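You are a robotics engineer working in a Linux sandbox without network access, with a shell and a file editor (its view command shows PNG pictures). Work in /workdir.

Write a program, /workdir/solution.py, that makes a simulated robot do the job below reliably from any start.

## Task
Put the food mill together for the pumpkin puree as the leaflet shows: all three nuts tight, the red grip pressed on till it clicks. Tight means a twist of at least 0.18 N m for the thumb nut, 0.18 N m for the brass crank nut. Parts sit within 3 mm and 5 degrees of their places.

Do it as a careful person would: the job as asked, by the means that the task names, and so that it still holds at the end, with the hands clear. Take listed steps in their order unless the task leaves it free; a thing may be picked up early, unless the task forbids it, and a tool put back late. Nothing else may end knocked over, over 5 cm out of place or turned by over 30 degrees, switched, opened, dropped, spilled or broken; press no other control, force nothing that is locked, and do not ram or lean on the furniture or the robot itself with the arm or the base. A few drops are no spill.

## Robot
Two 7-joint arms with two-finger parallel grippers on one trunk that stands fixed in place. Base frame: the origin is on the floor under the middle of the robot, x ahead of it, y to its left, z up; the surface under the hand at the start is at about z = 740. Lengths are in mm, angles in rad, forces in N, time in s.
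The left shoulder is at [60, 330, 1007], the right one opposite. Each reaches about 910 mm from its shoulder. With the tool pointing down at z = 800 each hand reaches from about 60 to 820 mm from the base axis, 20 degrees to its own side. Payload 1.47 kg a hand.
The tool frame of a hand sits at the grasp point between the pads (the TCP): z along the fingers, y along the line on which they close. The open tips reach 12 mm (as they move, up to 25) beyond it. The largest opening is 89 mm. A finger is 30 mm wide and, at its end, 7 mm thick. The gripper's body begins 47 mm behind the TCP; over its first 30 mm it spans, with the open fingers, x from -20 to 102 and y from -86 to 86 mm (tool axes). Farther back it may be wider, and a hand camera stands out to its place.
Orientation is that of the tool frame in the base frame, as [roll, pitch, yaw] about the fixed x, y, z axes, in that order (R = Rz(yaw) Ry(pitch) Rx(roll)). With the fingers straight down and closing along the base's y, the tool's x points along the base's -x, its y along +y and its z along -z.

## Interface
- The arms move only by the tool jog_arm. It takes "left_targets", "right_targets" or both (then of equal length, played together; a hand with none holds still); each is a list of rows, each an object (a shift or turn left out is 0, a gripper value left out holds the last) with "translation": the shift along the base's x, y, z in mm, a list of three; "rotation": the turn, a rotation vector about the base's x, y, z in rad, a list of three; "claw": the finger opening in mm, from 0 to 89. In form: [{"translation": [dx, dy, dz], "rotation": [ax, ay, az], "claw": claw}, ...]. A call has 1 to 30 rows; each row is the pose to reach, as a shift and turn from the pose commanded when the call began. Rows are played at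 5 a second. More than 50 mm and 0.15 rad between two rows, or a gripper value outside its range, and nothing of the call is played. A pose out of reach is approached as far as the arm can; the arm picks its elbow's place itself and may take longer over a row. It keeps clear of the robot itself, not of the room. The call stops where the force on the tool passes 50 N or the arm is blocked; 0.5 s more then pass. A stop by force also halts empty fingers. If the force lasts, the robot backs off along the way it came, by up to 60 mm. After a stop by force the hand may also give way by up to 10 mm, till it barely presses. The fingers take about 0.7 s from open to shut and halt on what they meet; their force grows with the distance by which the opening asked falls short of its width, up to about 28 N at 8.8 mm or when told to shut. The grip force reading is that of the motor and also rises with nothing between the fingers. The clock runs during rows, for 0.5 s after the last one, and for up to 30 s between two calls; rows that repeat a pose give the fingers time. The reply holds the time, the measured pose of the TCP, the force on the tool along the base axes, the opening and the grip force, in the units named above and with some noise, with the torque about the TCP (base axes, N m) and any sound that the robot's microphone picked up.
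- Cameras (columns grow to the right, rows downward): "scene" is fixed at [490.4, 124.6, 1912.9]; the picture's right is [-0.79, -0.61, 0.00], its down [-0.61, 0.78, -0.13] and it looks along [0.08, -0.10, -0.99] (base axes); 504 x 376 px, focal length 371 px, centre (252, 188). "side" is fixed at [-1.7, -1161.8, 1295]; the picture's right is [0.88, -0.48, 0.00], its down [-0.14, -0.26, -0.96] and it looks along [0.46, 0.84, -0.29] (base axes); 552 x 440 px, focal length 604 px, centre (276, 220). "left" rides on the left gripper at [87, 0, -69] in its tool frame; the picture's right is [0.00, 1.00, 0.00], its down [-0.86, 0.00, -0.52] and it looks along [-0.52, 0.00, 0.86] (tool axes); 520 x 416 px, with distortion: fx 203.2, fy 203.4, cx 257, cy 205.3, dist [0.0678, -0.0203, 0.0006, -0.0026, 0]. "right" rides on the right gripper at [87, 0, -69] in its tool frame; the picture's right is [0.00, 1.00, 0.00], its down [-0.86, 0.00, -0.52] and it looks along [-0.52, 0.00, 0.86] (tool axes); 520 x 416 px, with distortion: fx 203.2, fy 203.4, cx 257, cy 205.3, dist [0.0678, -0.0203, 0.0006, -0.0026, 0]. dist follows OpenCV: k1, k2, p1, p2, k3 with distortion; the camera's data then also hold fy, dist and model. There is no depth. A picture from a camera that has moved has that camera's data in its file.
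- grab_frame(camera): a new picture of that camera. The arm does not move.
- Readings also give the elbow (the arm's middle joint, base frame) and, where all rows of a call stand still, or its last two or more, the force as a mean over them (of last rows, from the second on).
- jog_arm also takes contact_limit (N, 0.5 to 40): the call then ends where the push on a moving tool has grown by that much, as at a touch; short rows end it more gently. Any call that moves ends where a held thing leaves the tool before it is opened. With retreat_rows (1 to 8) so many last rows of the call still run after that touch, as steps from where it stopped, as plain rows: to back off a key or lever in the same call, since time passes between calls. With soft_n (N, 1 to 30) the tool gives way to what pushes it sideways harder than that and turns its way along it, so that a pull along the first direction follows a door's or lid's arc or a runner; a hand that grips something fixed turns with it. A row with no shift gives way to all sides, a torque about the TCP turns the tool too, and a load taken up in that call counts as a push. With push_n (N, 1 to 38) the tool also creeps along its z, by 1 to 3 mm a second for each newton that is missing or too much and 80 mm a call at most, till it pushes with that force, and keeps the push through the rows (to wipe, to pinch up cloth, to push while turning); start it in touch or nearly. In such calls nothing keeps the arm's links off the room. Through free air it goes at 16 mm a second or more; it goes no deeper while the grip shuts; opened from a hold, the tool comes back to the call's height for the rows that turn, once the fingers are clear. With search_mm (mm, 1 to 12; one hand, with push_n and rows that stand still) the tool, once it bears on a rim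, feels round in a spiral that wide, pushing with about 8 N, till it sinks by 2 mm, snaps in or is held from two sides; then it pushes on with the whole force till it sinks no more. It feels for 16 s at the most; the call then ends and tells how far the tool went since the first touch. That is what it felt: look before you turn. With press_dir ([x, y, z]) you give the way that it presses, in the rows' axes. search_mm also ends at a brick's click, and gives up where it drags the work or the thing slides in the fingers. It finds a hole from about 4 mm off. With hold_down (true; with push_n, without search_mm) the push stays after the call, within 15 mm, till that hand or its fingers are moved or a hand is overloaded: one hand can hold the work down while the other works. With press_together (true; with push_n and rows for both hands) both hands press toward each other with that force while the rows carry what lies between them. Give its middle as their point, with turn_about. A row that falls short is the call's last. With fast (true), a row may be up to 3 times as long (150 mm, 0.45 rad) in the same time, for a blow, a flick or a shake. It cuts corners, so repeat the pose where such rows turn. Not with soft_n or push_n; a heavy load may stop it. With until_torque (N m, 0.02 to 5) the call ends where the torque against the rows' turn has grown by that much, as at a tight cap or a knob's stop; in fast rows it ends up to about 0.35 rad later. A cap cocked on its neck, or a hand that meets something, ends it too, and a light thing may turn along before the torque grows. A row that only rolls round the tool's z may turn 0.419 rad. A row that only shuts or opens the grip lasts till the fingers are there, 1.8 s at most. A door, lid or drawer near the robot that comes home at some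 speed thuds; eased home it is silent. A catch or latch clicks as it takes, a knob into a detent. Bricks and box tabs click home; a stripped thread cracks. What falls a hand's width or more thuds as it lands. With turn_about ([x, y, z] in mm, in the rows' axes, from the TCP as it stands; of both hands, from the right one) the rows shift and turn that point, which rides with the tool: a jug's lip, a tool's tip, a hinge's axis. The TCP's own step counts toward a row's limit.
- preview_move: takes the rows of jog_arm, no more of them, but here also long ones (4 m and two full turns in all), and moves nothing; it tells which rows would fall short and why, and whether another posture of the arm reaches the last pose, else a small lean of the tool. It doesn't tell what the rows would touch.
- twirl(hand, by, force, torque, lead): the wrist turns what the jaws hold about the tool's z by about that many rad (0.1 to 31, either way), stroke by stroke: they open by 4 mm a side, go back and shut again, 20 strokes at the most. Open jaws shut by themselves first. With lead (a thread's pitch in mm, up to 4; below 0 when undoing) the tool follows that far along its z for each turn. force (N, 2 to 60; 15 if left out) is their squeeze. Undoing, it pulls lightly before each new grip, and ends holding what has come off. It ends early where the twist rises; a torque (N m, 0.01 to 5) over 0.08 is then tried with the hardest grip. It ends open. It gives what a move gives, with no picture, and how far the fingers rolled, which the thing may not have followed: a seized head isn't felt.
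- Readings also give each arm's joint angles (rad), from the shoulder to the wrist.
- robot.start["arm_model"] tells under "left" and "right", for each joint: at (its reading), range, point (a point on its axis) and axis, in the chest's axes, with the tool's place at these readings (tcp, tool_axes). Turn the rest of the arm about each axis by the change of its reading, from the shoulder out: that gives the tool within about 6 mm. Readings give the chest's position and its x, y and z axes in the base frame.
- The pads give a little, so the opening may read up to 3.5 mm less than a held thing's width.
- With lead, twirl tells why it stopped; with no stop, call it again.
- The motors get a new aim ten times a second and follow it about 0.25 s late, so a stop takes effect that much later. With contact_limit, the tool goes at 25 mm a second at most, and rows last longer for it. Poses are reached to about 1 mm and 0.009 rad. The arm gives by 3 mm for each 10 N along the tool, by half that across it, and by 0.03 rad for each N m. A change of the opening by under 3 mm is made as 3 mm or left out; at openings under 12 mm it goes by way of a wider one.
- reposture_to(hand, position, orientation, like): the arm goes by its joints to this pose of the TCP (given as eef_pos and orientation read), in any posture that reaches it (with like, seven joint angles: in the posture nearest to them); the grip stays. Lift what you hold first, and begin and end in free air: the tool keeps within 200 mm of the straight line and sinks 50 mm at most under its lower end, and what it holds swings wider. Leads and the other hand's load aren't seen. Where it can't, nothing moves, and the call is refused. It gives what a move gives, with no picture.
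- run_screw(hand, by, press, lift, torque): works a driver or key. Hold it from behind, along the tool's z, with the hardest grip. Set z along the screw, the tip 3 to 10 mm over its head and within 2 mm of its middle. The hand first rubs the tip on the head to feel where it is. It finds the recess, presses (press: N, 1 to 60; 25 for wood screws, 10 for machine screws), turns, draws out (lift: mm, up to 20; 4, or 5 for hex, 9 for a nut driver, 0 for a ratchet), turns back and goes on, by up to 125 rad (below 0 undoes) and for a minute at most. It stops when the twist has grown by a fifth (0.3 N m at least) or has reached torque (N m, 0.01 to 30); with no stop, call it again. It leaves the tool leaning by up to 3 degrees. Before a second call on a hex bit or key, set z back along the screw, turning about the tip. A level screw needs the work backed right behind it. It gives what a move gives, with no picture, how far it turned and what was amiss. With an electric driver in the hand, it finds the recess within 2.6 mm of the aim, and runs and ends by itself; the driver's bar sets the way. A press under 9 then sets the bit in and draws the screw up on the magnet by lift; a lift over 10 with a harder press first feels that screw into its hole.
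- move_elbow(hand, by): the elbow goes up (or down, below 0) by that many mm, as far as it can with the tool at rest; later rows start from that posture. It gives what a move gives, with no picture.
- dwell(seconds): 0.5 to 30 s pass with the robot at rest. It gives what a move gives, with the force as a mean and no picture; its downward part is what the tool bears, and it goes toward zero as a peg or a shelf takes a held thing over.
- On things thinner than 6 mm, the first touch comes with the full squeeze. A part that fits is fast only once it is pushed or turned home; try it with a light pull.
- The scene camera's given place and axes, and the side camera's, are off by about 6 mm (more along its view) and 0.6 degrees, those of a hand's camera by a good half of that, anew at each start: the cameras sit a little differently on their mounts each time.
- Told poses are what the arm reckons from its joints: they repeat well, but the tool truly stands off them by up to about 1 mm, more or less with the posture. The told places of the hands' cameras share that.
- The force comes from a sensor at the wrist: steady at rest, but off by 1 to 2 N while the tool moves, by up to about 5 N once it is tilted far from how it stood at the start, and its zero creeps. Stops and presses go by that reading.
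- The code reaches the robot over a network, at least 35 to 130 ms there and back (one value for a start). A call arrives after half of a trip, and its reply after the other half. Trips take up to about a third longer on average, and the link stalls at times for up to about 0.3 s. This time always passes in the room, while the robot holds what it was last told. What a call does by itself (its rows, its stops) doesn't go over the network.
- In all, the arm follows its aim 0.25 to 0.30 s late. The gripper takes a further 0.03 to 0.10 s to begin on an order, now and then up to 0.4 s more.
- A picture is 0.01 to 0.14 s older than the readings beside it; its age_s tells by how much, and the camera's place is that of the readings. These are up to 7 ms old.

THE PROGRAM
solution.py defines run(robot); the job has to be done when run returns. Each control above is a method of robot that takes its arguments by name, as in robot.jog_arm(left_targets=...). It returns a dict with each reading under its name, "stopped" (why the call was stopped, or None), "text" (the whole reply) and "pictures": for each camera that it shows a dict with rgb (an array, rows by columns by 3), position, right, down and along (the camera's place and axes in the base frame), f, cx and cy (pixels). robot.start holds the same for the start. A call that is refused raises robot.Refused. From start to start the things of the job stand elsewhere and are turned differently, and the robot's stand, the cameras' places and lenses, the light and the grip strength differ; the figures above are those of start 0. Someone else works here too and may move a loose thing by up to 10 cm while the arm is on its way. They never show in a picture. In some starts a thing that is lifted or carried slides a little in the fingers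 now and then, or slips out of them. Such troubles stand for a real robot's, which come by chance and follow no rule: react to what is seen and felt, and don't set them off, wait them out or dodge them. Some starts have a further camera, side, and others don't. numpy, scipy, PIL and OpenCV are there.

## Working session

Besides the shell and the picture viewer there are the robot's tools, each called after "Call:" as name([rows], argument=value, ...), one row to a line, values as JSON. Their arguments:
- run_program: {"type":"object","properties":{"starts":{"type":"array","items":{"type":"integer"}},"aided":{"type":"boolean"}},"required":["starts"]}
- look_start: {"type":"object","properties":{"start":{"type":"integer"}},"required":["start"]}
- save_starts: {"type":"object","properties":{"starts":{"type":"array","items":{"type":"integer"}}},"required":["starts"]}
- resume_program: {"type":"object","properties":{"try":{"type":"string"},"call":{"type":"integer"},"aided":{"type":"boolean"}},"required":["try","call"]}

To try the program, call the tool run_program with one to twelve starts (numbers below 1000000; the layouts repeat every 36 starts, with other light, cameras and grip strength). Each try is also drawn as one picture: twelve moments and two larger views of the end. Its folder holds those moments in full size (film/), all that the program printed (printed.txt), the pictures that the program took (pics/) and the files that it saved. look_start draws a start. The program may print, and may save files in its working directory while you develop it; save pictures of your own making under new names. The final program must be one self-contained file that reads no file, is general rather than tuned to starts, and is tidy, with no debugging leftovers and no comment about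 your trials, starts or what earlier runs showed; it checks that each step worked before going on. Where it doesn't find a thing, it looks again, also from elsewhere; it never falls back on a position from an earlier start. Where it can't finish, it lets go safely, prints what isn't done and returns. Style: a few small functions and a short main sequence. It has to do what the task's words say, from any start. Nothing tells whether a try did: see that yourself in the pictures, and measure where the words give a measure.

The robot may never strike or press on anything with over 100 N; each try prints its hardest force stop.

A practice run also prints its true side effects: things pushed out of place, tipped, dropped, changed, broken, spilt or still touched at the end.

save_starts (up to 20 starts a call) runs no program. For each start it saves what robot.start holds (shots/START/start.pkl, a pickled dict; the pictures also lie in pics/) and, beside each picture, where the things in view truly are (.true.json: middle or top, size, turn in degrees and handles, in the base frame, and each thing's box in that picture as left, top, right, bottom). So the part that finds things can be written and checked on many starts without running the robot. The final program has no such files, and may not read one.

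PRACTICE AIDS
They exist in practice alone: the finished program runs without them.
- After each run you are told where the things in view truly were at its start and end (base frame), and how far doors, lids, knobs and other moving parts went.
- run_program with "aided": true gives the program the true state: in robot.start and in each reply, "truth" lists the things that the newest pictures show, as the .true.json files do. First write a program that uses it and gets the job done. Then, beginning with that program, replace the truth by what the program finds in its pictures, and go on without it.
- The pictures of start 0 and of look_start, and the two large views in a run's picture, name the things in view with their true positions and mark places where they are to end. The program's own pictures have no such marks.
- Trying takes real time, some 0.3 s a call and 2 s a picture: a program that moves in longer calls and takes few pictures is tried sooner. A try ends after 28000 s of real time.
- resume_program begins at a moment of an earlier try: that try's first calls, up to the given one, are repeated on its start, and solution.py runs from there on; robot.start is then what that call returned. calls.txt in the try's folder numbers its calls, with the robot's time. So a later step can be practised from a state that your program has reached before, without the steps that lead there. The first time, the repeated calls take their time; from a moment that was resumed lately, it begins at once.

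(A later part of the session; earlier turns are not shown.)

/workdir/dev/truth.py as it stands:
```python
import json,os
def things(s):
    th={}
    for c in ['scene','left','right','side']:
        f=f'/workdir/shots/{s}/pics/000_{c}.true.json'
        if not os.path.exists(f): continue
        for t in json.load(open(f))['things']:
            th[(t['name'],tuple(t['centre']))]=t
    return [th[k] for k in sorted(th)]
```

Call:
run_program(starts=[0], aided=true)

```text
start 0: the program ran to its end; ended at 11 s after 10 calls; force stops 0; side effects: none; picture: runs/004_start0/film.png
truly, at the start (base frame, mm): food mill bowl middle [627.0, -34.0, 806.0], turned -90.0 degrees; sieve disc middle [525.0, 180.0, 750.0], turned -105.0 degrees; mill paddle middle [367.0, -205.0, 794.0], turned -109.0 degrees; bearing sleeve middle [433.0, -41.0, 763.0], turned 40.0 degrees; cross bar middle [705.0, 360.0, 758.0], turned 3.0 degrees; mill crank middle [639.0, 169.0, 752.0], turned 95.0 degrees; thumb nut middle [716.0, -316.0, 755.0], turned -76.0 degrees; thumb nut middle [423.0, -93.0, 747.0], turned -55.0 degrees; brass crank nut middle [588.0, -327.0, 755.0], turned -39.0 degrees; crank grip middle [747.0, 209.0, 753.0], turned -154.0 degrees
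truly, at the end (base frame, mm): food mill bowl middle [627.0, -34.0, 806.0], turned -90.0 degrees; sieve disc middle [525.0, 180.0, 750.0], turned -105.0 degrees; mill paddle middle [367.0, -205.0, 794.0], turned -109.0 degrees; bearing sleeve middle [433.0, -41.0, 763.0], turned 40.0 degrees; cross bar middle [705.0, 360.0, 758.0], turned 3.0 degrees; mill crank middle [639.0, 169.0, 752.0], turned 95.0 degrees; thumb nut middle [716.0, -316.0, 755.0], turned -76.0 degrees; thumb nut middle [423.0, -93.0, 747.0], turned -55.0 degrees; brass crank nut middle [588.0, -327.0, 755.0], turned -39.0 degrees; crank grip middle [747.0, 209.0, 753.0], turned -154.0 degrees; leaflet middle [867.0, -41.0, 873.0], turned -93.0 degrees; mill parts board middle [598.0, -275.0, 750.0], turned -92.0 degrees; ribbed rest middle [706.0, 335.0, 747.0], turned -87.0 degrees; clear panel cover middle [605.0, -445.0, 768.0], turned 0.0 degrees
ht_orientation: [-3.141, 0.0, 3.141]
right_wrist_force: [-0.1, 0.0, 0.2]
right_torque: [0.0, -0.01, 0.0]
right_finger_gap: 88.8
right_grasp_force: 0.1
right_joint angles: [0.93, -0.85, -0.585, 2.19, -0.431, 1.698, -2.683]
right_elbow: [-31.0, -500.9, 1233.0]
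left joints allow a turn about the tool's z of: [0.349, -6.283]
chest position: [0.2, -0.0, 1007.0]
chest axes: [[1.0, 0.0, 0.0], [0.0, 1.0, 0.0], [0.0, 0.0, 1.0]] [] 2.1361758708953857
dict_keys(['stopped', 'text', 'taken', 'truth', 'pictures']) taken 0.9945881366729736
time: 9.3
left_eef_pos: [738.1, -19.5, 959.9]
left_orientation: [3.14, 0.297, -3.14]
left_wrist_force: [-0.1, -0.2, -0.7]
left_torque: [0.04, -0.03, 0.03]
left_finger_gap: 88.8
left_grasp_force: 0.1
left_joint angles: [0.578, 1.155, -0.312, 0.365, 0.148, 1.374, -2.663]
left_elbow: [309.9, 186.1, 1079.2]
right_eef_pos: [347.4, -349.6, 1099.6]
right_orientation: [-3.141, 0.0, 3.141]
right_wrist_force: [0.1, -0.2, 0.3]
right_torque: [0.04, 0.01, 0.01]
right_finger_gap: 88.8
right_grasp_force: 0.1
right_joint angles: [0.929, -0.85, -0.585, 2.19, -0.431, 1.698, -2.683]
right_elbow: [-31.0, -500.9, 1233.0]
left joints allow a turn about the tool's z of: [0.0, 0.0]
chest position: [0.2, -0.0, 1007.0]
chest axes: [[1.0, -0.0001, 0.0], [0.0001, 1.0, 0.0], [0.0, 0.0, 1.0]] [] 1.7727365493774414
dict_keys(['stopped', 'text', 'taken', 'truth', 'pictures']) taken 1.0179038047790527
time: 10.6
left_eef_pos: [738.4, -18.7, 959.6]
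left_orientation: [3.14, 0.297, -3.138]
left_wrist_force: [0.0, 0.0, -0.3]
left_torque: [0.01, -0.03, 0.01]
left_finger_gap: 88.8
left_grasp_force: 0.0
left_joint angles: [0.576, 1.157, -0.312, 0.361, 0.148, 1.374, -2.663]
left_elbow: [310.9, 185.9, 1079.2]
left hand out of reach, approached as far as the arm can: row 1 (row 1: the arm is stretched; short by 31.0 mm and 0.0 rad)
right_eef_pos: [347.5, -349.6, 1099.7]
right_orientation: [-3.141, 0.0, 3.141]
right_wrist_force: [0.1, -0.3, 0.3]
right_torque: [0.04, 0.02, 0.0]
right_finger_gap: 88.8
right_grasp_force: 0.0
right_joint angles: [0.93, -0.85, -0.585, 2.19, -0.431, 1.698, -2.683]
right_elbow: [-31.0, -500.9, 1233.0]
left joints allow a turn about the tool's z of: [0.349, -5.76]
chest position: [0.2, -0.0, 1007.0]
chest axes: [[1.0, 0.0, 0.0], [0.0, 1.0, 0.0], [0.0, 0.0, 1.0]] [] 1.0338342189788818
dict_keys(['stopped', 'text', 'taken', 'truth', 'pictures']) taken 1.4822120666503906
dict_keys(['stopped', 'text', 'taken', 'truth', 'pictures']) taken 0.9933040142059326
```

```bash
cd /workdir; ls -R runs/004_start0 | head -50; cat runs/004_start0/calls.txt | cut -c1-200; cat > dev/up.py <<'E'
import sys,cv2,numpy as np
# up.py out scale file[:x0,y0,x1,y1] ...
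out=sys.argv[1]; s=float(sys.argv[2]); ims=[]
cols=None
for a in sys.argv[3:]:
    if a.startswith('c='): cols=int(a[2:]); continue
    f,*c=a.split(':'); im=cv2.imread(f)
    if c:
        x0,y0,x1,y1=map(int,c[0].split(',')); im=im[y0:y1,x0:x1]
    ims.append(cv2.resize(im,None,fx=s,fy=s,interpolation=cv2.INTER_CUBIC if s>=1 else cv2.INTER_AREA))
H=max(i.shape[0] for i in ims); W=max(i.shape[1] for i in ims)
cols=cols or len(ims)
rows=(len(ims)+cols-1)//cols
o=np.zeros((H*rows,W*cols,3),np.uint8)
for k,i in enumerate(ims): o[k//cols*H:k//cols*H+i.shape[0],k%cols*W:k%cols*W+i.shape[1]]=i
cv2.imwrite('/workdir/v/'+out+'.png',o)
E
python3 dev/up.py a 1.5 runs/004_start0/{a,c}.png
```

```text
runs/004_start0:
a.png
b.png
c.png
calls.txt
d.png
e.png
film
film.png
pics
printed.txt
solution.py

runs/004_start0/film:
00_0s.png
01_0s.png
02_5s.png
03_5s.png
04_5s.png
05_11s.png
06_11s.png
07_11s.png
08_11s.png
09_11s.png
10_11s.png
11_11s.png

runs/004_start0/pics:
000_left.json
000_left.png
000_right.json
000_right.png
000_scene.json
000_scene.png
000_side.json
000_side.png
004_left.json
004_left.png
006_left.json
006_left.png
008_left.json
008_left.png
011_left.json
011_left.png
012_scene.json
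012_scene.png
1 1.7 s jog_arm
2 5.0 s jog_arm
3 5.2 s grab_frame
4 7.4 s jog_arm
5 7.5 s grab_frame
6 9.3 s jog_arm
7 9.5 s grab_frame
8 10.6 s jog_arm
9 10.7 s grab_frame
10 11.0 s grab_frame
```

View /workdir/v/a.png

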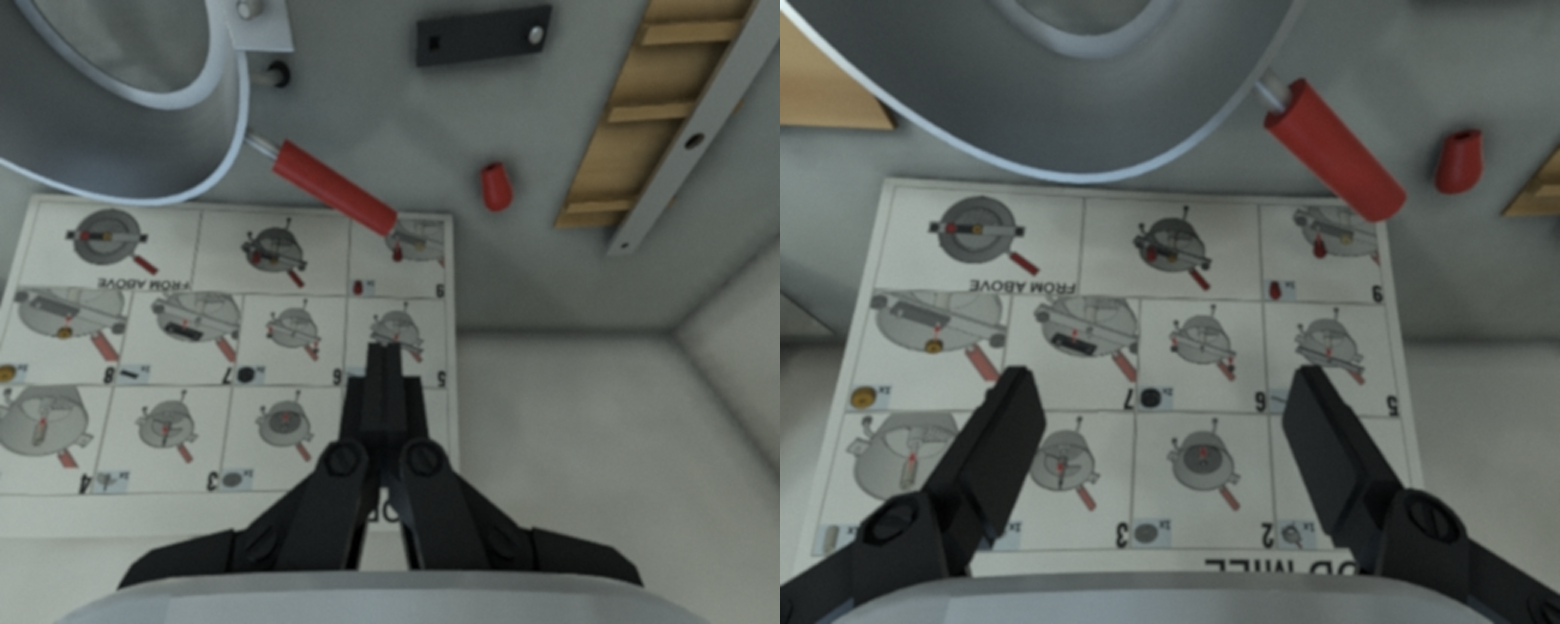

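```bash
cd /workdir; cat > dev/ex0.py <<'E'
import numpy as np, pickle, time
from scipy.spatial.transform import Rotation as Rot
from PIL import Image
DOWN=np.diag([-1.,1,-1])
def rx(a): return Rot.from_rotvec([a,0,0]).as_matrix()
def rz(a): return Rot.from_rotvec([0,0,a]).as_matrix()
def ry(a): return Rot.from_rotvec([0,a,0]).as_matrix()
class B:
    def __init__(s,robot): s.r=robot; s.st=dict(robot.start); s.shots={}
    def pose(s,h): return np.array(s.st[h+'_eef_pos']), Rot.from_euler('xyz',s.st[h+'_orientation']).as_matrix()
    def move(s,h,p,R,claw=None,**kw):
        p0,R0=s.pose(h)
        d=np.array(p)-p0; r=Rot.from_matrix(R@R0.T).as_rotvec()
        n=int(max(np.linalg.norm(d)/45,np.linalg.norm(r)/0.14))+1
        rows=[dict(translation=list(d*(i+1)/n),rotation=list(r*(i+1)/n)) for i in range(n)]
        if claw is not None:
            for q in rows:q['claw']=claw
        o=s.r.jog_arm(**{h+'_targets':rows},**kw); s.st.update(o)
        e=np.linalg.norm(s.pose(h)[0]-p)
        if e>3 or o['stopped']: print('move',h,np.round(p),'err',e,o['stopped'])
        return o
    def shot(s,c,name):
        o=s.r.grab_frame(camera=c)
        Image.fromarray(o['pictures'][c]['rgb']).save(name+'.png')
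        s.shots[name]=dict(o['pictures'][c],truth=o.get('truth'),pose=s.pose(c) if c in('left','right') else None)
        pickle.dump(s.shots,open('shots.pkl','wb'))
    def look(s,h,tgt,dist,R,name):
        al=R@np.array([-0.517,0,0.856]); cam=np.array(tgt)-al*dist
        s.move(h,cam-R@np.array([87,0,-69.]),R); s.r.dwell(seconds=0.5); s.shot(h,name)
E
cat dev/ex0.py > solution.py; cat >> solution.py <<'E'
def run(robot):
    b=B(robot)
    b.move('left',[348,350,1100],DOWN)
    R=ry(-0.6)@DOWN
    b.move('right',[600,-180,1100],R)
    for i,y in enumerate([-180,-90,0,90]):
        b.look('right',[888,y,945],165,R,'t%d'%i)
    R=ry(-0.25)@DOWN
    b.move('right',[700,60,1000],R)
    for i,y in enumerate([60,-40,-140]):
        b.look('right',[850,y,840],175,R,'m%d'%i)
    b.move('right',[700,-140,1000],DOWN)
    b.look('right',[627,-60,810],220,DOWN,'bowl')
    b.look('right',[600,-60,810],200,ry(0.5)@DOWN,'bowl2')
E
```

```text
(no output)
```

Call:
run_program(starts=[0], aided=true)

```text
start 0: the program ran to its end; ended at 33 s after 31 calls; force stops 0; side effects: none; picture: runs/005_start0/film.png
truly, at the start (base frame, mm): food mill bowl middle [627.0, -34.0, 806.0], turned -90.0 degrees; sieve disc middle [525.0, 180.0, 750.0], turned -105.0 degrees; mill paddle middle [367.0, -205.0, 794.0], turned -109.0 degrees; bearing sleeve middle [433.0, -41.0, 763.0], turned 40.0 degrees; cross bar middle [705.0, 360.0, 758.0], turned 3.0 degrees; mill crank middle [639.0, 169.0, 752.0], turned 95.0 degrees; thumb nut middle [716.0, -316.0, 755.0], turned -76.0 degrees; thumb nut middle [423.0, -93.0, 747.0], turned -55.0 degrees; brass crank nut middle [588.0, -327.0, 755.0], turned -39.0 degrees; crank grip middle [747.0, 209.0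, 753.0], turned -154.0 degrees
truly, at the end (base frame, mm): food mill bowl middle [627.0, -34.0, 806.0], turned -90.0 degrees; sieve disc middle [525.0, 180.0, 750.0], turned -105.0 degrees; mill paddle middle [367.0, -205.0, 794.0], turned -109.0 degrees; bearing sleeve middle [433.0, -41.0, 763.0], turned 40.0 degrees; cross bar middle [705.0, 360.0, 758.0], turned 3.0 degrees; mill crank middle [639.0, 169.0, 752.0], turned 95.0 degrees; thumb nut middle [716.0, -316.0, 755.0], turned -76.0 degrees; thumb nut middle [423.0, -93.0, 747.0], turned -55.0 degrees; brass crank nut middle [588.0, -327.0, 755.0], turned -39.0 degrees; crank grip middle [747.0, 209.0, 753.0], turned -154.0 degrees; leaflet middle [867.0, -41.0, 873.0], turned -93.0 degrees; mill parts board middle [598.0, -275.0, 750.0], turned -92.0 degrees; clear panel cover middle [605.0, -445.0, 768.0], turned 0.0 degrees; ribbed rest middle [706.0, 335.0, 747.0], turned -87.0 degrees
move left [ 348  350 1100] err 111.24805616279325 stopped in row 5 (left hand): the arm was blocked; the commanded pose is now the measured one
move right [ 849.    0. 1006.] err 85.71552749362783 None
move right [ 849.   90. 1006.] err 171.22103471279965 None
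move right [ 700   60 1000] err 50.220712858341656 None
move right [827.  60. 917.] err 127.03244413449553 None
move right [827. -40. 917.] err 133.37475039507672 None
move right [ 827. -140.  917.] err 100.25413454147491 None
move right [635. -60. 908.] err 12.971693004000159 None
```

```bash
cd /workdir; python3 - <<'E'
import cv2,numpy as np
ims=[cv2.imread(f'runs/005_start0/{n}.png')[::-1,::-1] for n in ['t0','t1','m0','m2']]
o=np.vstack([np.hstack(ims[:2]),np.hstack(ims[2:])])
cv2.imwrite('v/a.png',cv2.resize(o,None,fx=1.7,fy=1.7,interpolation=cv2.INTER_CUBIC))
E
```

```text
(no output)
```

View /workdir/v/a.png

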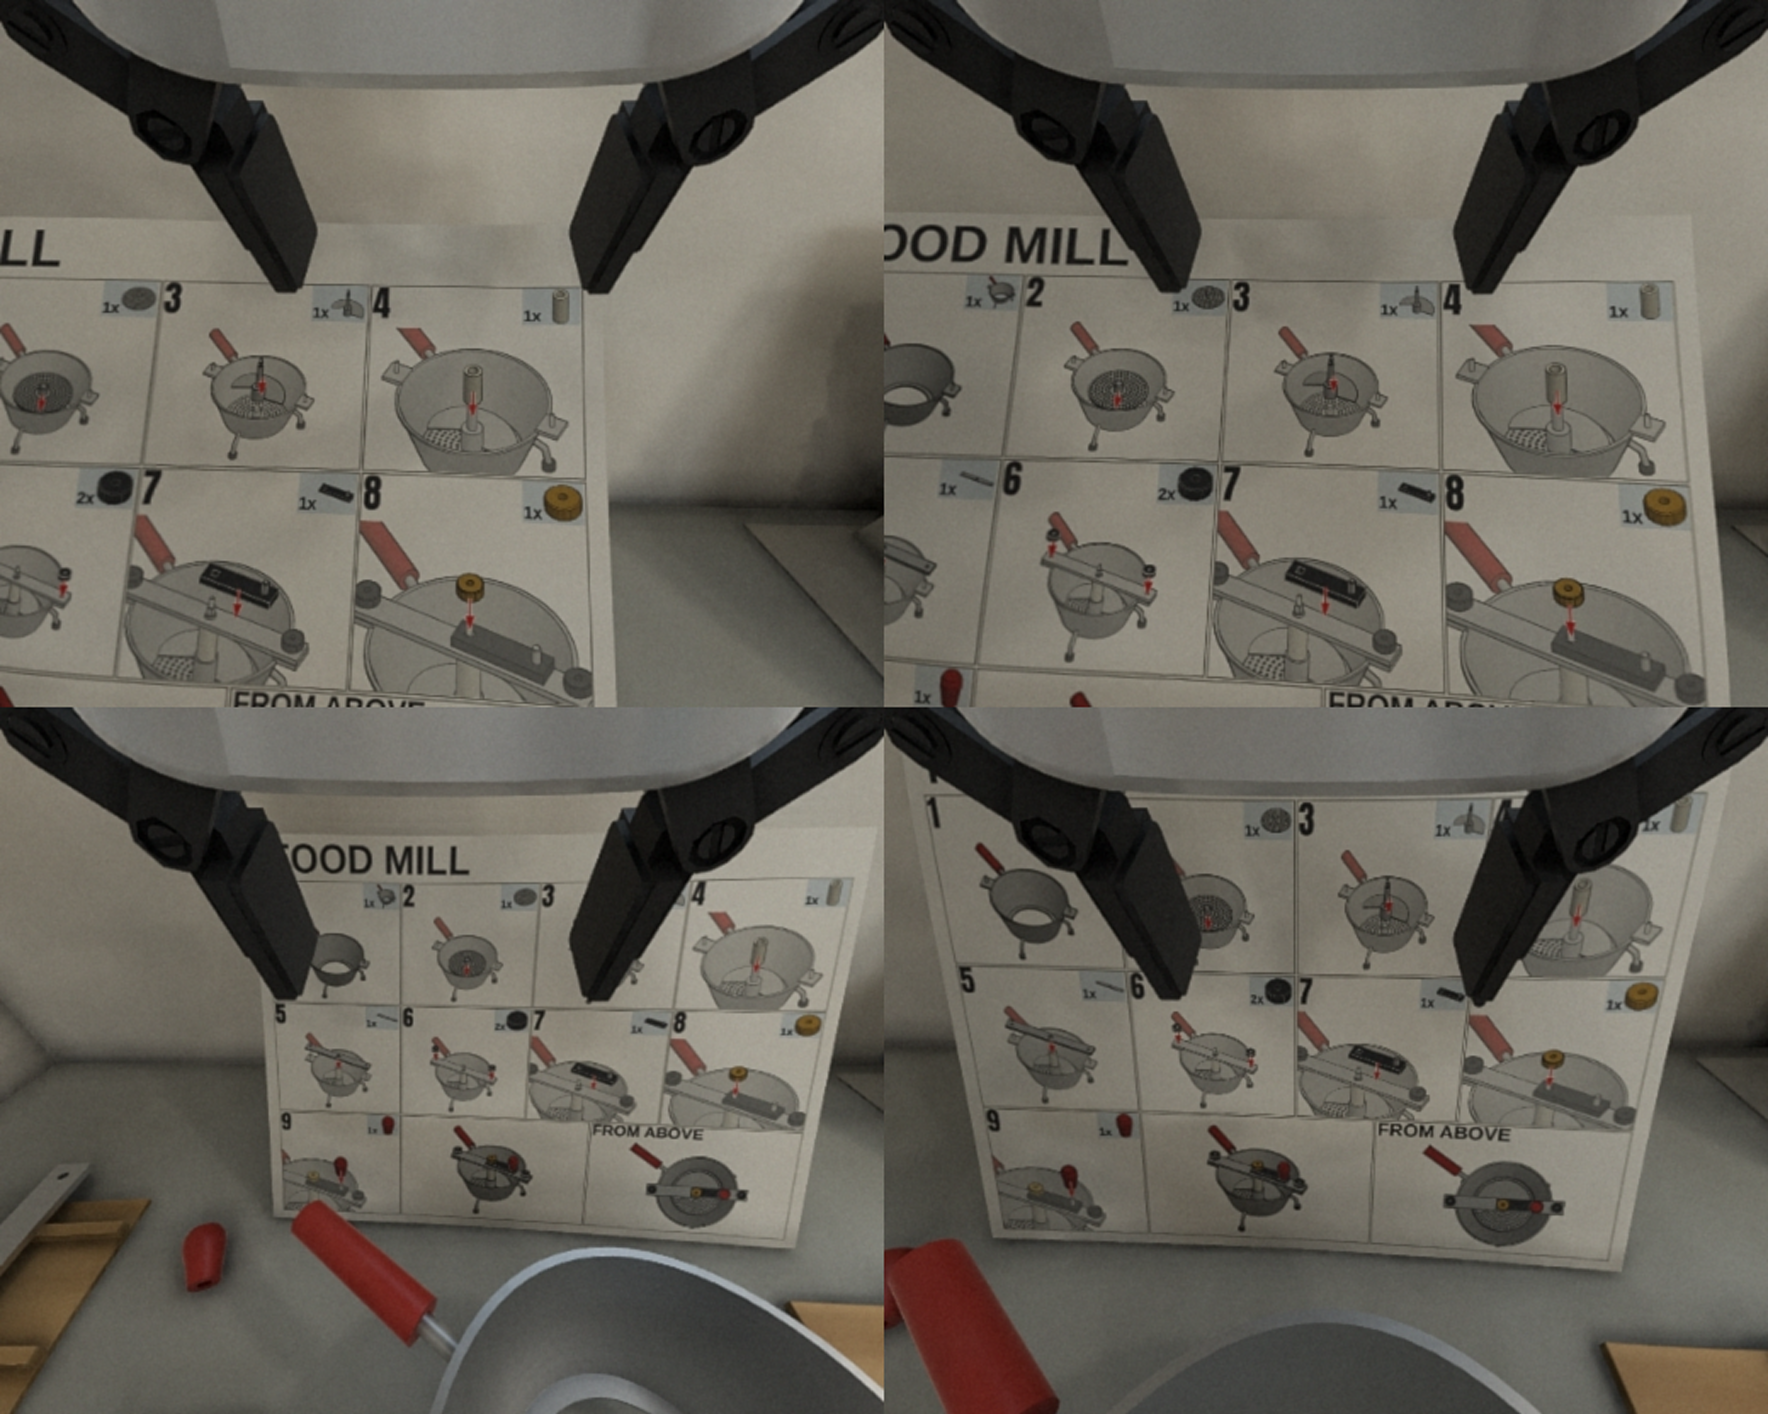

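```bash
cd /workdir; python3 - <<'E'
import pickle,numpy as np,sys,cv2
sys.path.insert(0,'dev')
from truth import *
for s in range(36):
    st=pickle.load(open(f'shots/{s}/start.pkl','rb'))
    m=st['arm_model']
    out=[]
    for t in things(s):
        c=np.array(t['centre'])
        d=min(np.hypot(c[0]-60,c[1]-330),np.hypot(c[0]-60,c[1]+330))
        if d>715: out.append('%s %d'%(t['name'][:9],d))
    print(s,st['chest position'],m['left']['point'][0],np.round(st['pictures']['scene']['position']),round(st['pictures']['scene']['f']),st['pictures']['scene']['rgb'].shape[:2],st['pictures']['left']['f'],out)
ims=[cv2.imread(f'shots/{s}/pics/000_scene.png') for s in [5,9,13,14,19,26,32,34,35]]
o=np.vstack([np.hstack(ims[i:i+3]) for i in (0,3,6)])
cv2.imwrite('v/a.png',cv2.resize(o,None,fx=1.25,fy=1.25,interpolation=cv2.INTER_CUBIC))
E
```

```text
0 [0.2, -0.0, 1007.0] [60.0, 330.0, 0.0] [ 490.  125. 1913.] 371 (376, 504) 203.2 []
1 [0.2, -0.0, 1007.1] [60.0, 330.0, 0.0] [ 303.  214. 1816.] 446 (376, 504) 203.2 ['brass cra 788']
2 [-0.1, -0.0, 1007.0] [60.0, 330.0, 0.0] [ 275. -377. 1890.] 516 (376, 504) 203.2 ['brass cra 803']
3 [0.0, -0.0, 1007.0] [60.0, 330.0, 0.0] [ 452.   56. 1902.] 516 (376, 504) 203.2 ['brass cra 747', 'thumb nut 733']
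4 [0.2, -0.0, 1006.7] [60.0, 330.0, 0.0] [ 278.  208. 1830.] 464 (376, 504) 203.2 ['thumb nut 821']
5 [-0.0, -0.1, 1006.9] [60.0, 330.0, 0.0] [ 227.   24. 1958.] 516 (376, 504) 203.2 ['bearing s 799', 'mill cran 721', 'thumb nut 749']
6 [-0.0, 0.1, 1007.1] [60.0, 330.0, 0.0] [ 686.  -91. 1860.] 420 (376, 504) 203.2 ['thumb nut 757']
7 [-0.0, -0.0, 1007.2] [60.0, 330.0, 0.0] [ 583. -267. 1889.] 476 (376, 504) 203.2 ['thumb nut 821']
8 [0.1, 0.2, 1006.8] [60.0, 330.0, 0.0] [  92.  195. 2138.] 516 (376, 504) 203.2 []
9 [-0.1, -0.1, 1007.2] [60.0, 330.0, 0.0] [ 289.  135. 1883.] 428 (376, 504) 203.2 ['mill padd 817']
10 [0.1, -0.1, 1007.0] [60.0, 330.0, 0.0] [ 349. -204. 1861.] 485 (376, 504) 203.2 ['brass cra 728']
11 [0.0, 0.0, 1006.9] [60.0, 330.0, 0.0] [ 303.  -77. 1886.] 458 (376, 504) 203.2 ['thumb nut 741']
12 [-0.1, 0.0, 1006.9] [60.0, 330.0, 0.0] [ 206.   60. 2139.] 516 (376, 504) 203.2 []
13 [-0.0, -0.3, 1007.0] [60.0, 330.0, 0.0] [  66.  245. 2154.] 516 (376, 504) 203.2 ['brass cra 838', 'thumb nut 736']
14 [-0.1, 0.0, 1007.0] [60.0, 330.0, 0.0] [ 442.  123. 1848.] 516 (376, 504) 203.2 ['bearing s 862', 'thumb nut 719']
15 [0.1, 0.1, 1007.0] [60.0, 330.0, 0.0] [ 139.  261. 2163.] 516 (376, 504) 203.2 ['thumb nut 811']
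16 [-0.0, 0.0, 1006.6] [60.0, 330.0, 0.0] [ 663.   36. 1878.] 453 (376, 504) 203.2 ['brass cra 819']
17 [-0.0, -0.2, 1007.2] [60.0, 330.0, 0.0] [ 155.  426. 2161.] 516 (376, 504) 203.2 ['thumb nut 727']
18 [-0.0, 0.1, 1007.1] [60.0, 330.0, 0.0] [ 433.   78. 1819.] 431 (376, 504) 203.2 []
19 [0.1, 0.1, 1007.1] [60.0, 330.0, 0.0] [ 355.  -30. 1813.] 500 (376, 504) 203.2 ['brass cra 719', 'thumb nut 859']
20 [-0.1, -0.1, 1007.0] [60.0, 330.0, 0.0] [ 365.  217. 1866.] 408 (376, 504) 203.2 ['bearing s 749', 'crank gri 718']
21 [0.0, -0.1, 1007.1] [60.0, 330.0, 0.0] [ 314.   94. 1839.] 516 (376, 504) 203.2 []
22 [-0.1, 0.1, 1007.0] [60.0, 330.0, 0.0] [ 766.  204. 1925.] 416 (376, 504) 203.2 ['brass cra 823']
23 [-0.0, -0.1, 1007.0] [60.0, 330.0, 0.0] [  65.  206. 2192.] 516 (376, 504) 203.2 ['brass cra 755']
24 [-0.1, -0.0, 1007.0] [60.0, 330.0, 0.0] [ 345.  276. 1854.] 360 (376, 504) 203.2 ['thumb nut 731', 'thumb nut 794']
25 [0.2, 0.0, 1007.0] [60.0, 330.0, 0.0] [ 623.  192. 1852.] 365 (376, 504) 203.2 ['cross bar 720']
26 [0.1, -0.2, 1007.0] [60.0, 330.0, 0.0] [ 337. -153. 1894.] 418 (376, 504) 203.2 ['thumb nut 836']
27 [-0.0, -0.1, 1006.9] [60.0, 330.0, 0.0] [ 266.  138. 1859.] 473 (376, 504) 203.2 ['thumb nut 727']
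28 [-0.1, 0.2, 1007.0] [60.0, 330.0, 0.0] [ 658.  144. 1885.] 472 (376, 504) 203.2 ['brass cra 746']
29 [-0.1, 0.0, 1006.9] [60.0, 330.0, 0.0] [ 276.  -36. 1853.] 508 (376, 504) 203.2 ['brass cra 754']
30 [-0.1, -0.1, 1007.1] [60.0, 330.0, 0.0] [ 465.    9. 1935.] 471 (376, 504) 203.2 ['bearing s 814']
31 [0.1, 0.1, 1007.1] [60.0, 330.0, 0.0] [ 756.  306. 1831.] 341 (376, 504) 203.2 []
32 [0.1, 0.1, 1007.0] [60.0, 330.0, 0.0] [  -7.  168. 2185.] 516 (376, 504) 203.2 ['thumb nut 765']
33 [0.0, 0.0, 1007.0] [60.0, 330.0, 0.0] [ 232.  255. 1855.] 456 (376, 504) 203.2 ['crank gri 725', 'thumb nut 723']
34 [0.1, 0.2, 1006.9] [60.0, 330.0, 0.0] [ 231.  189. 1825.] 465 (376, 504) 203.2 ['thumb nut 742']
35 [0.1, 0.1, 1007.0] [60.0, 330.0, 0.0] [ 186.  261. 2200.] 516 (376, 504) 203.2 ['brass cra 763', 'thumb nut 720']
```

View /workdir/v/a.png

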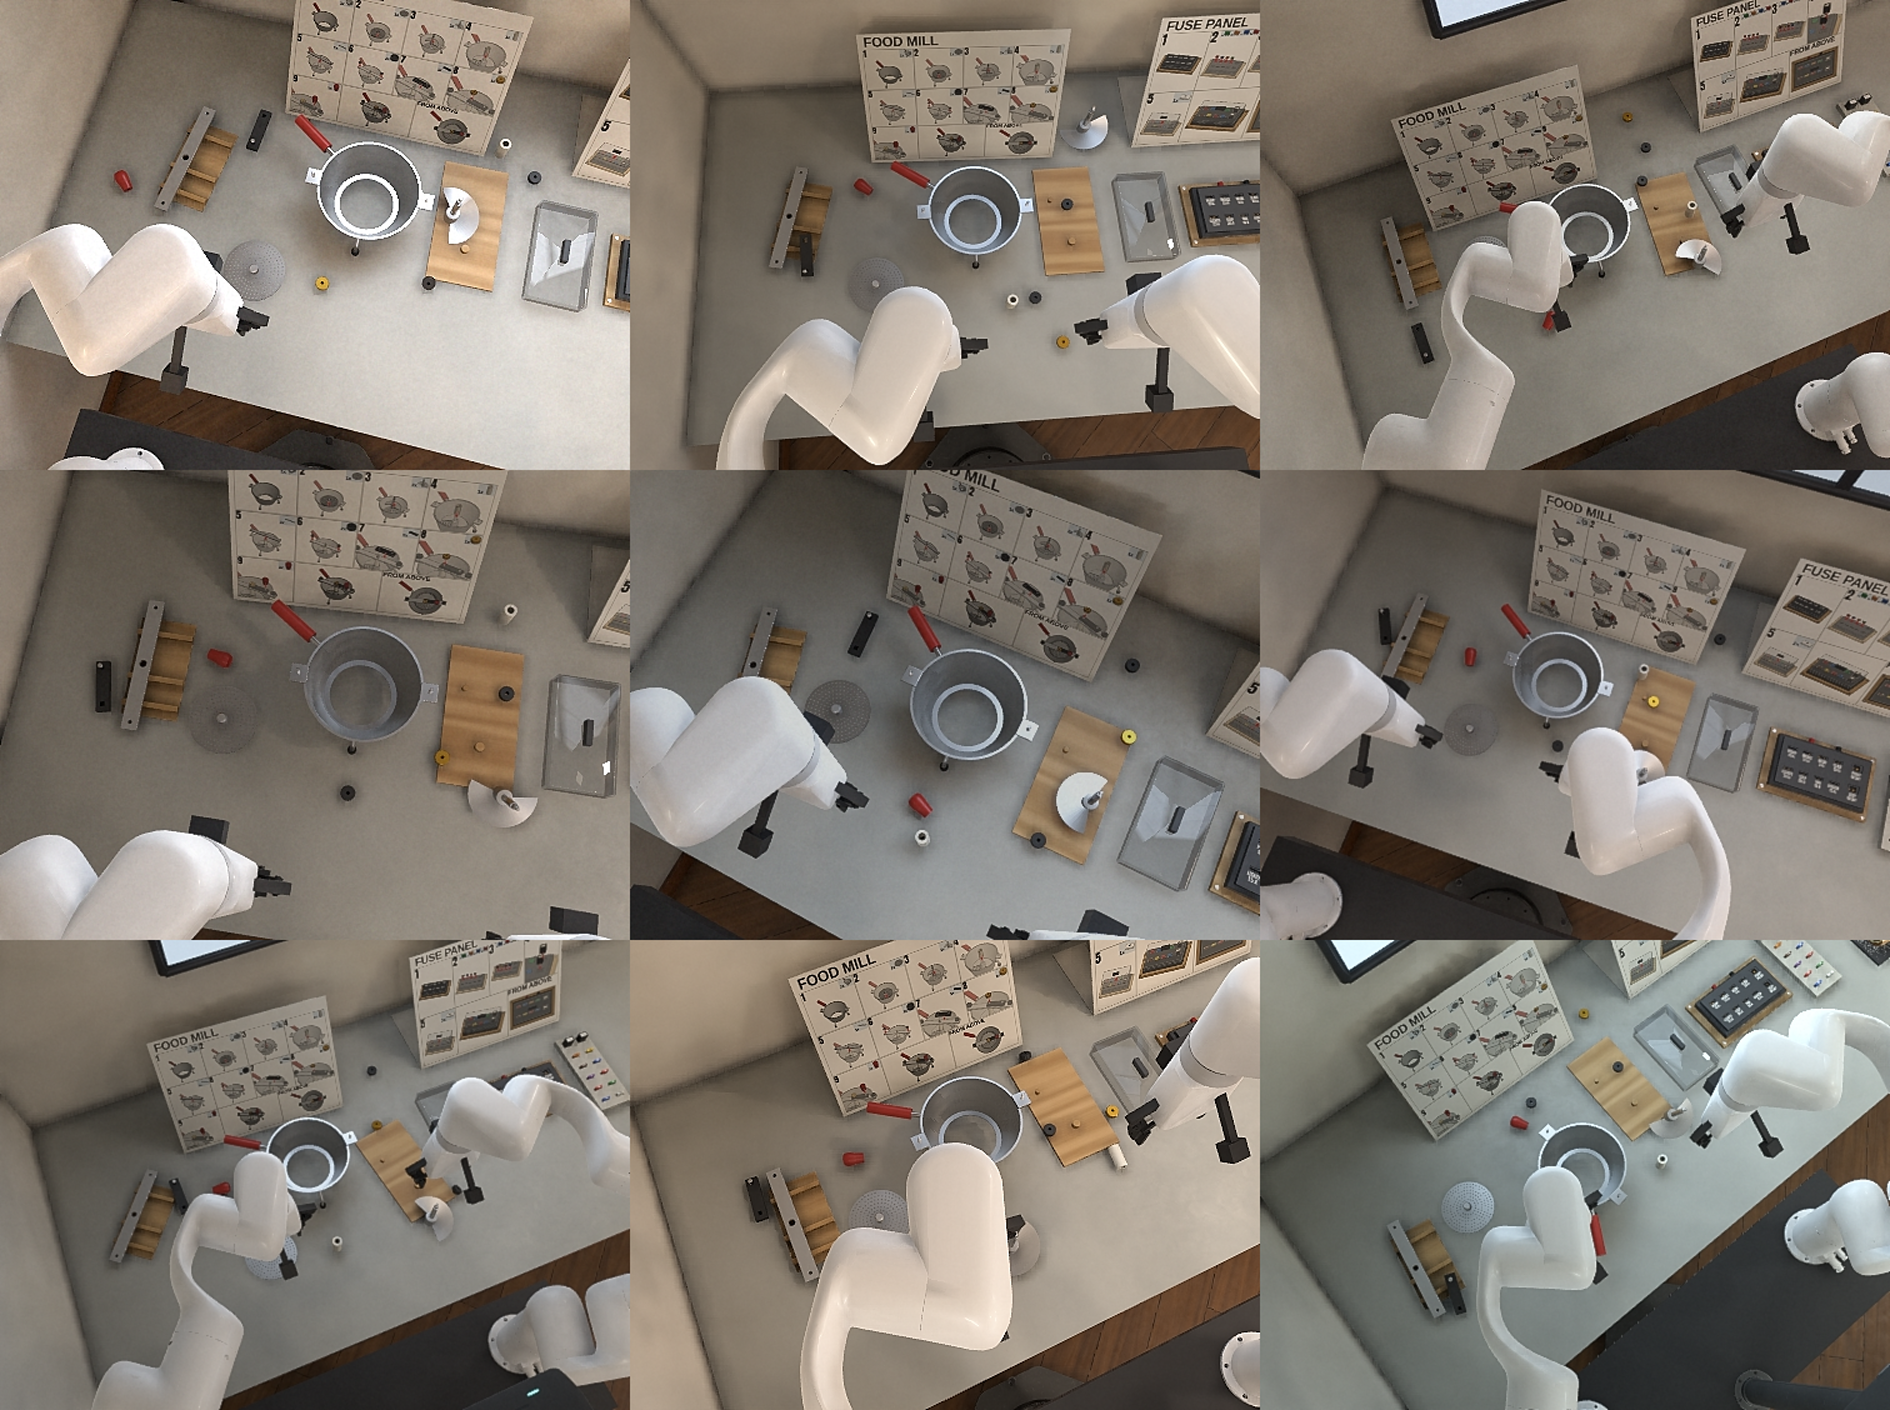

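```bash
cd /workdir; cat > dev/ex0.py <<'E'
import numpy as np, pickle, time
from scipy.spatial.transform import Rotation as Rot
from PIL import Image
LOG=open('log.txt','w')
def log(*a): print(*a,file=LOG,flush=True)
np.set_printoptions(precision=1,suppress=True,linewidth=200)
def rv(v): return Rot.from_rotvec(v).as_matrix()
def rz(a): return rv([0,0,a])
FLIP=np.diag([1.,-1,-1])
SH={'left':np.array([60,330,1007.]),'right':np.array([60,-330,1007.])}
def wrap(a): return (a+np.pi)%(2*np.pi)-np.pi
def ori(yaw,lean=0,az=0):
    "yaw: heading of camera side; lean: fingers point out toward az"
    return rv(lean*np.array([np.sin(az),-np.cos(az),0]))@rz(yaw)@FLIP
def split(R):
    z=R[:,2]; ax=np.cross([0,0,-1],z); s=np.linalg.norm(ax)
    t=ax/max(s,1e-9)*np.arctan2(s,-z[2]); x=rv(-t)@R[:,0]
    return t,np.arctan2(x[1],x[0])
class B:
    def __init__(s,robot): s.r=robot; s.st=dict(robot.start); s.shots={}; s.cmd={h:s.pose(h) for h in SH}
    def pose(s,h): return np.array(s.st[h+'_eef_pos']), Rot.from_euler('xyz',s.st[h+'_orientation']).as_matrix()
    def az(s,h,p): return np.arctan2(*(np.array(p)-SH[h])[1::-1])
    def call(s,name,h,**kw):
        o=getattr(s.r,name)(**kw); s.st.update(o)
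        extra=[l for l in o['text'].split('\n') if not l.startswith(('left_','right_','chest','time','left joints','right joints'))]
        log(name,h,'t',o.get('time'),s.pose(h)[0],'rpy',np.degrees(s.st[h+'_orientation']),'F',s.st[h+'_wrist_force'],'T',s.st[h+'_torque'],'gap',s.st[h+'_finger_gap'],s.st[h+'_grasp_force'],extra or '')
        return o
    def move(s,h,p=None,R=None,claw=None,step=45,hold=0,**kw):
        p0,R0=s.cmd[h]; p=p0 if p is None else np.array(p,float); R=R0 if R is None else R
        (t0,y0),(t1,y1)=split(R0),split(R)
        a0,a1=s.az(h,p0),s.az(h,p); y0=a0+wrap(y0-a0); y1=a1+wrap(y1-a1)
        n=int(max(np.linalg.norm(p-p0)/step,(np.linalg.norm(t1-t0)+abs(y1-y0))/0.14))+1
        P=[(p0+(p-p0)*k,rv(t0+(t1-t0)*k)@rz(y0+(y1-y0)*k)@FLIP) for k in np.arange(1,n+1)/n]+[(p,R)]*hold
        for i in range(0,len(P),20):
            p0,R0=s.cmd[h]
            rows=[dict(translation=list(a-p0),rotation=list(Rot.from_matrix(b@R0.T).as_rotvec())) for a,b in P[i:i+20]]
            if claw is not None:
                for q in rows:q['claw']=claw
            o=s.call('jog_arm',h,**{h+'_targets':rows},**kw)
            s.cmd[h]=P[i:i+20][-1]
            if o['stopped'] or 'out of reach' in o['text'] or 'push_n' in kw or 'soft_n' in kw: s.cmd[h]=s.pose(h); break
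        return o
    def grip(s,h,c): return s.move(h,claw=c,hold=1)
    def shot(s,c,name):
        o=s.r.grab_frame(camera=c)
        Image.fromarray(o['pictures'][c]['rgb']).save(name+'.png')
        s.shots[name]=dict(o['pictures'][c],truth=o.get('truth'),pose=s.pose(c) if c in('left','right') else None,cam=c)
        pickle.dump(s.shots,open('shots.pkl','wb'))
        return o
    def look(s,h,tgt,dist,R,name):
        al=R@np.array([-0.517,0,0.856]); cam=np.array(tgt)-al*dist
        s.move(h,cam-R@np.array([87,0,-69.]),R,hold=2); s.shot(h,name)
E
cat dev/ex0.py > solution.py; cat >> solution.py <<'E'
def run(robot):
    b=B(robot)
    T={t['name']:np.array(t['centre']) for t in robot.start['truth']}
    b.move('left',[330,330,1050],ori(-1.57))
    h='right'
    for nm,tag,d in [('mill paddle','pad',175),('bearing sleeve','sle',140),('brass crank nut','bra',125)]:
        c=T[nm]
        for i,y in enumerate([2.2,0.3,-1.8]):
            b.move(h,[*b.cmd[h][0][:2],960]);b.move(h,[*c[:2],960],ori(y))
            b.look(h,c,d,ori(y),tag+str(i))
    b.move(h,[*b.cmd[h][0][:2],960])
    b.move(h,[300,-300,960],ori(-1.8))
    b.look(h,T['mill paddle'],190,ori(-2.2,0.35,0.94),'pad3')
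    b.move(h,[*b.cmd[h][0][:2],960])
    c=np.array([614,-66,830])
    for i,y in enumerate([3.0,1.5,0.0,-1.5]):
        b.look(h,c,200,ori(y),'bowl%d'%i)
    b.look(h,c,200,ori(0.4,0.54,0.4),'bowl4')
    b.move(h,[500,-200,980],ori(-1.5))
    b.move(h,[480,-220,900],ori(-2.2,0.3,0.94),hold=2);b.shot(h,'bowl5')
    b.move(h,[*b.cmd[h][0][:2],1000])
    b.move(h,[330,-330,1050],ori(1.57))
    h='left'
    for nm,tag,d in [('sieve disc','dis',150),('mill crank','cra',130),('crank grip','gri',125),('cross bar','bar',150)]:
        c=T[nm]
        for i,y in enumerate([1.2,-0.2,-2.4]):
            b.move(h,[*b.cmd[h][0][:2],960]);b.move(h,[*c[:2],960],ori(y))
            b.look(h,c,d+(90 if i==2 and tag in('cra','gri') else 0),ori(y),tag+str(i))
E
python3 - <<'E'
import cv2,numpy as np
for s in [0,36]:
  for c in ['left','right']:
    im=cv2.imread(f'/workdir/shots/{s}/pics/000_{c}.png',0).astype(np.float32)
    g=np.hypot(cv2.Sobel(im,-1,1,0),cv2.Sobel(im,-1,0,1))[250:]
    print(s,c,np.percentile(g,99.5)/im.mean(),im.mean())
E
```

```text
0 left 2.4676828 108.996
0 right 3.3380423 108.83547
36 left 3.226232 111.69984
36 right 3.116653 116.50987
```

Call:
run_program(starts=[36], aided=true)

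```text
start 36: the program ran to its end; ended at 217 s after 113 calls; force stops 0; side effects: none; picture: runs/006_start36/film.png
truly, at the start (base frame, mm): food mill bowl middle [627.0, -35.0, 806.0], turned -90.0 degrees; sieve disc middle [525.0, 180.0, 750.0], turned -105.0 degrees; mill paddle middle [367.0, -205.0, 794.0], turned -109.0 degrees; bearing sleeve middle [433.0, -41.0, 763.0], turned 40.0 degrees; cross bar middle [705.0, 360.0, 758.0], turned 3.0 degrees; mill crank middle [639.0, 169.0, 752.0], turned 95.0 degrees; thumb nut middle [716.0, -316.0, 755.0], turned -76.0 degrees; thumb nut middle [423.0, -93.0, 747.0], turned -55.0 degrees; brass crank nut middle [588.0, -327.0, 755.0], turned -39.0 degrees; crank grip middle [747.0, 209.0, 753.0], turned -154.0 degrees; mill parts board middle [598.0, -275.0, 750.0], turned -92.0 degrees; clear panel cover middle [605.0, -445.0, 768.0], turned 0.0 degrees
truly, at the end (base frame, mm): food mill bowl middle [627.0, -35.0, 806.0], turned -90.0 degrees; sieve disc middle [525.0, 180.0, 750.0], turned -105.0 degrees; mill paddle middle [367.0, -205.0, 794.0], turned -109.0 degrees; bearing sleeve middle [433.0, -41.0, 763.0], turned 40.0 degrees; cross bar middle [705.0, 360.0, 758.0], turned 3.0 degrees; mill crank middle [639.0, 169.0, 752.0], turned 95.0 degrees; thumb nut middle [716.0, -316.0, 755.0], turned -76.0 degrees; thumb nut middle [423.0, -93.0, 747.0], turned -55.0 degrees; brass crank nut middle [588.0, -327.0, 755.0], turned -39.0 degrees; crank grip middle [747.0, 209.0, 753.0], turned -154.0 degrees; ribbed rest middle [706.0, 335.0, 747.0], turned -87.0 degrees; clear panel cover middle [605.0, -445.0, 768.0], turned 0.0 degrees; mill parts board middle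 [598.0, -275.0, 750.0], turned -92.0 degrees; leaflet middle [867.0, -41.0, 873.0], turned -93.0 degrees
```

```bash
cd /workdir; cd runs/006_start36; grep -E "\['" log.txt | cut -c1-80,140-330 | head -20; C=177,125,337,285; python3 ../../dev/up.py a 3 c=4 pad{0,1,2,3}.png:$C sle{0,1}.png:$C bra{0,1}.png:$C cra{0,1}.png:$C gri{0,1}.png:$C
```

```text
jog_arm left t 174.6 [743.  208.1 958.8] rpy [179.7  -0.1  64.8] F [-0.3, -0.1, reach, approached as far as the arm can: row 6 (row 6: the arm is stretched; short by 4.0 mm and 0.07 rad)']
jog_arm left t 181.1 [740.2 198.9 959.8] rpy [-179.9   -0.1   28.7] F [-0.4, 0.0of reach, approached as far as the arm can: row 6 (row 6: the arm is stretched; short by 3.0 mm and 0.07 rad)']
jog_arm left t 189.6 [744.6 209.4 958.3] rpy [-179.8    0.2 -133.6] F [-0.4, 0.0f reach, approached as far as the arm can: row 16 (row 16: the arm is stretched; short by 3.0 mm and 0.07 rad)']
```

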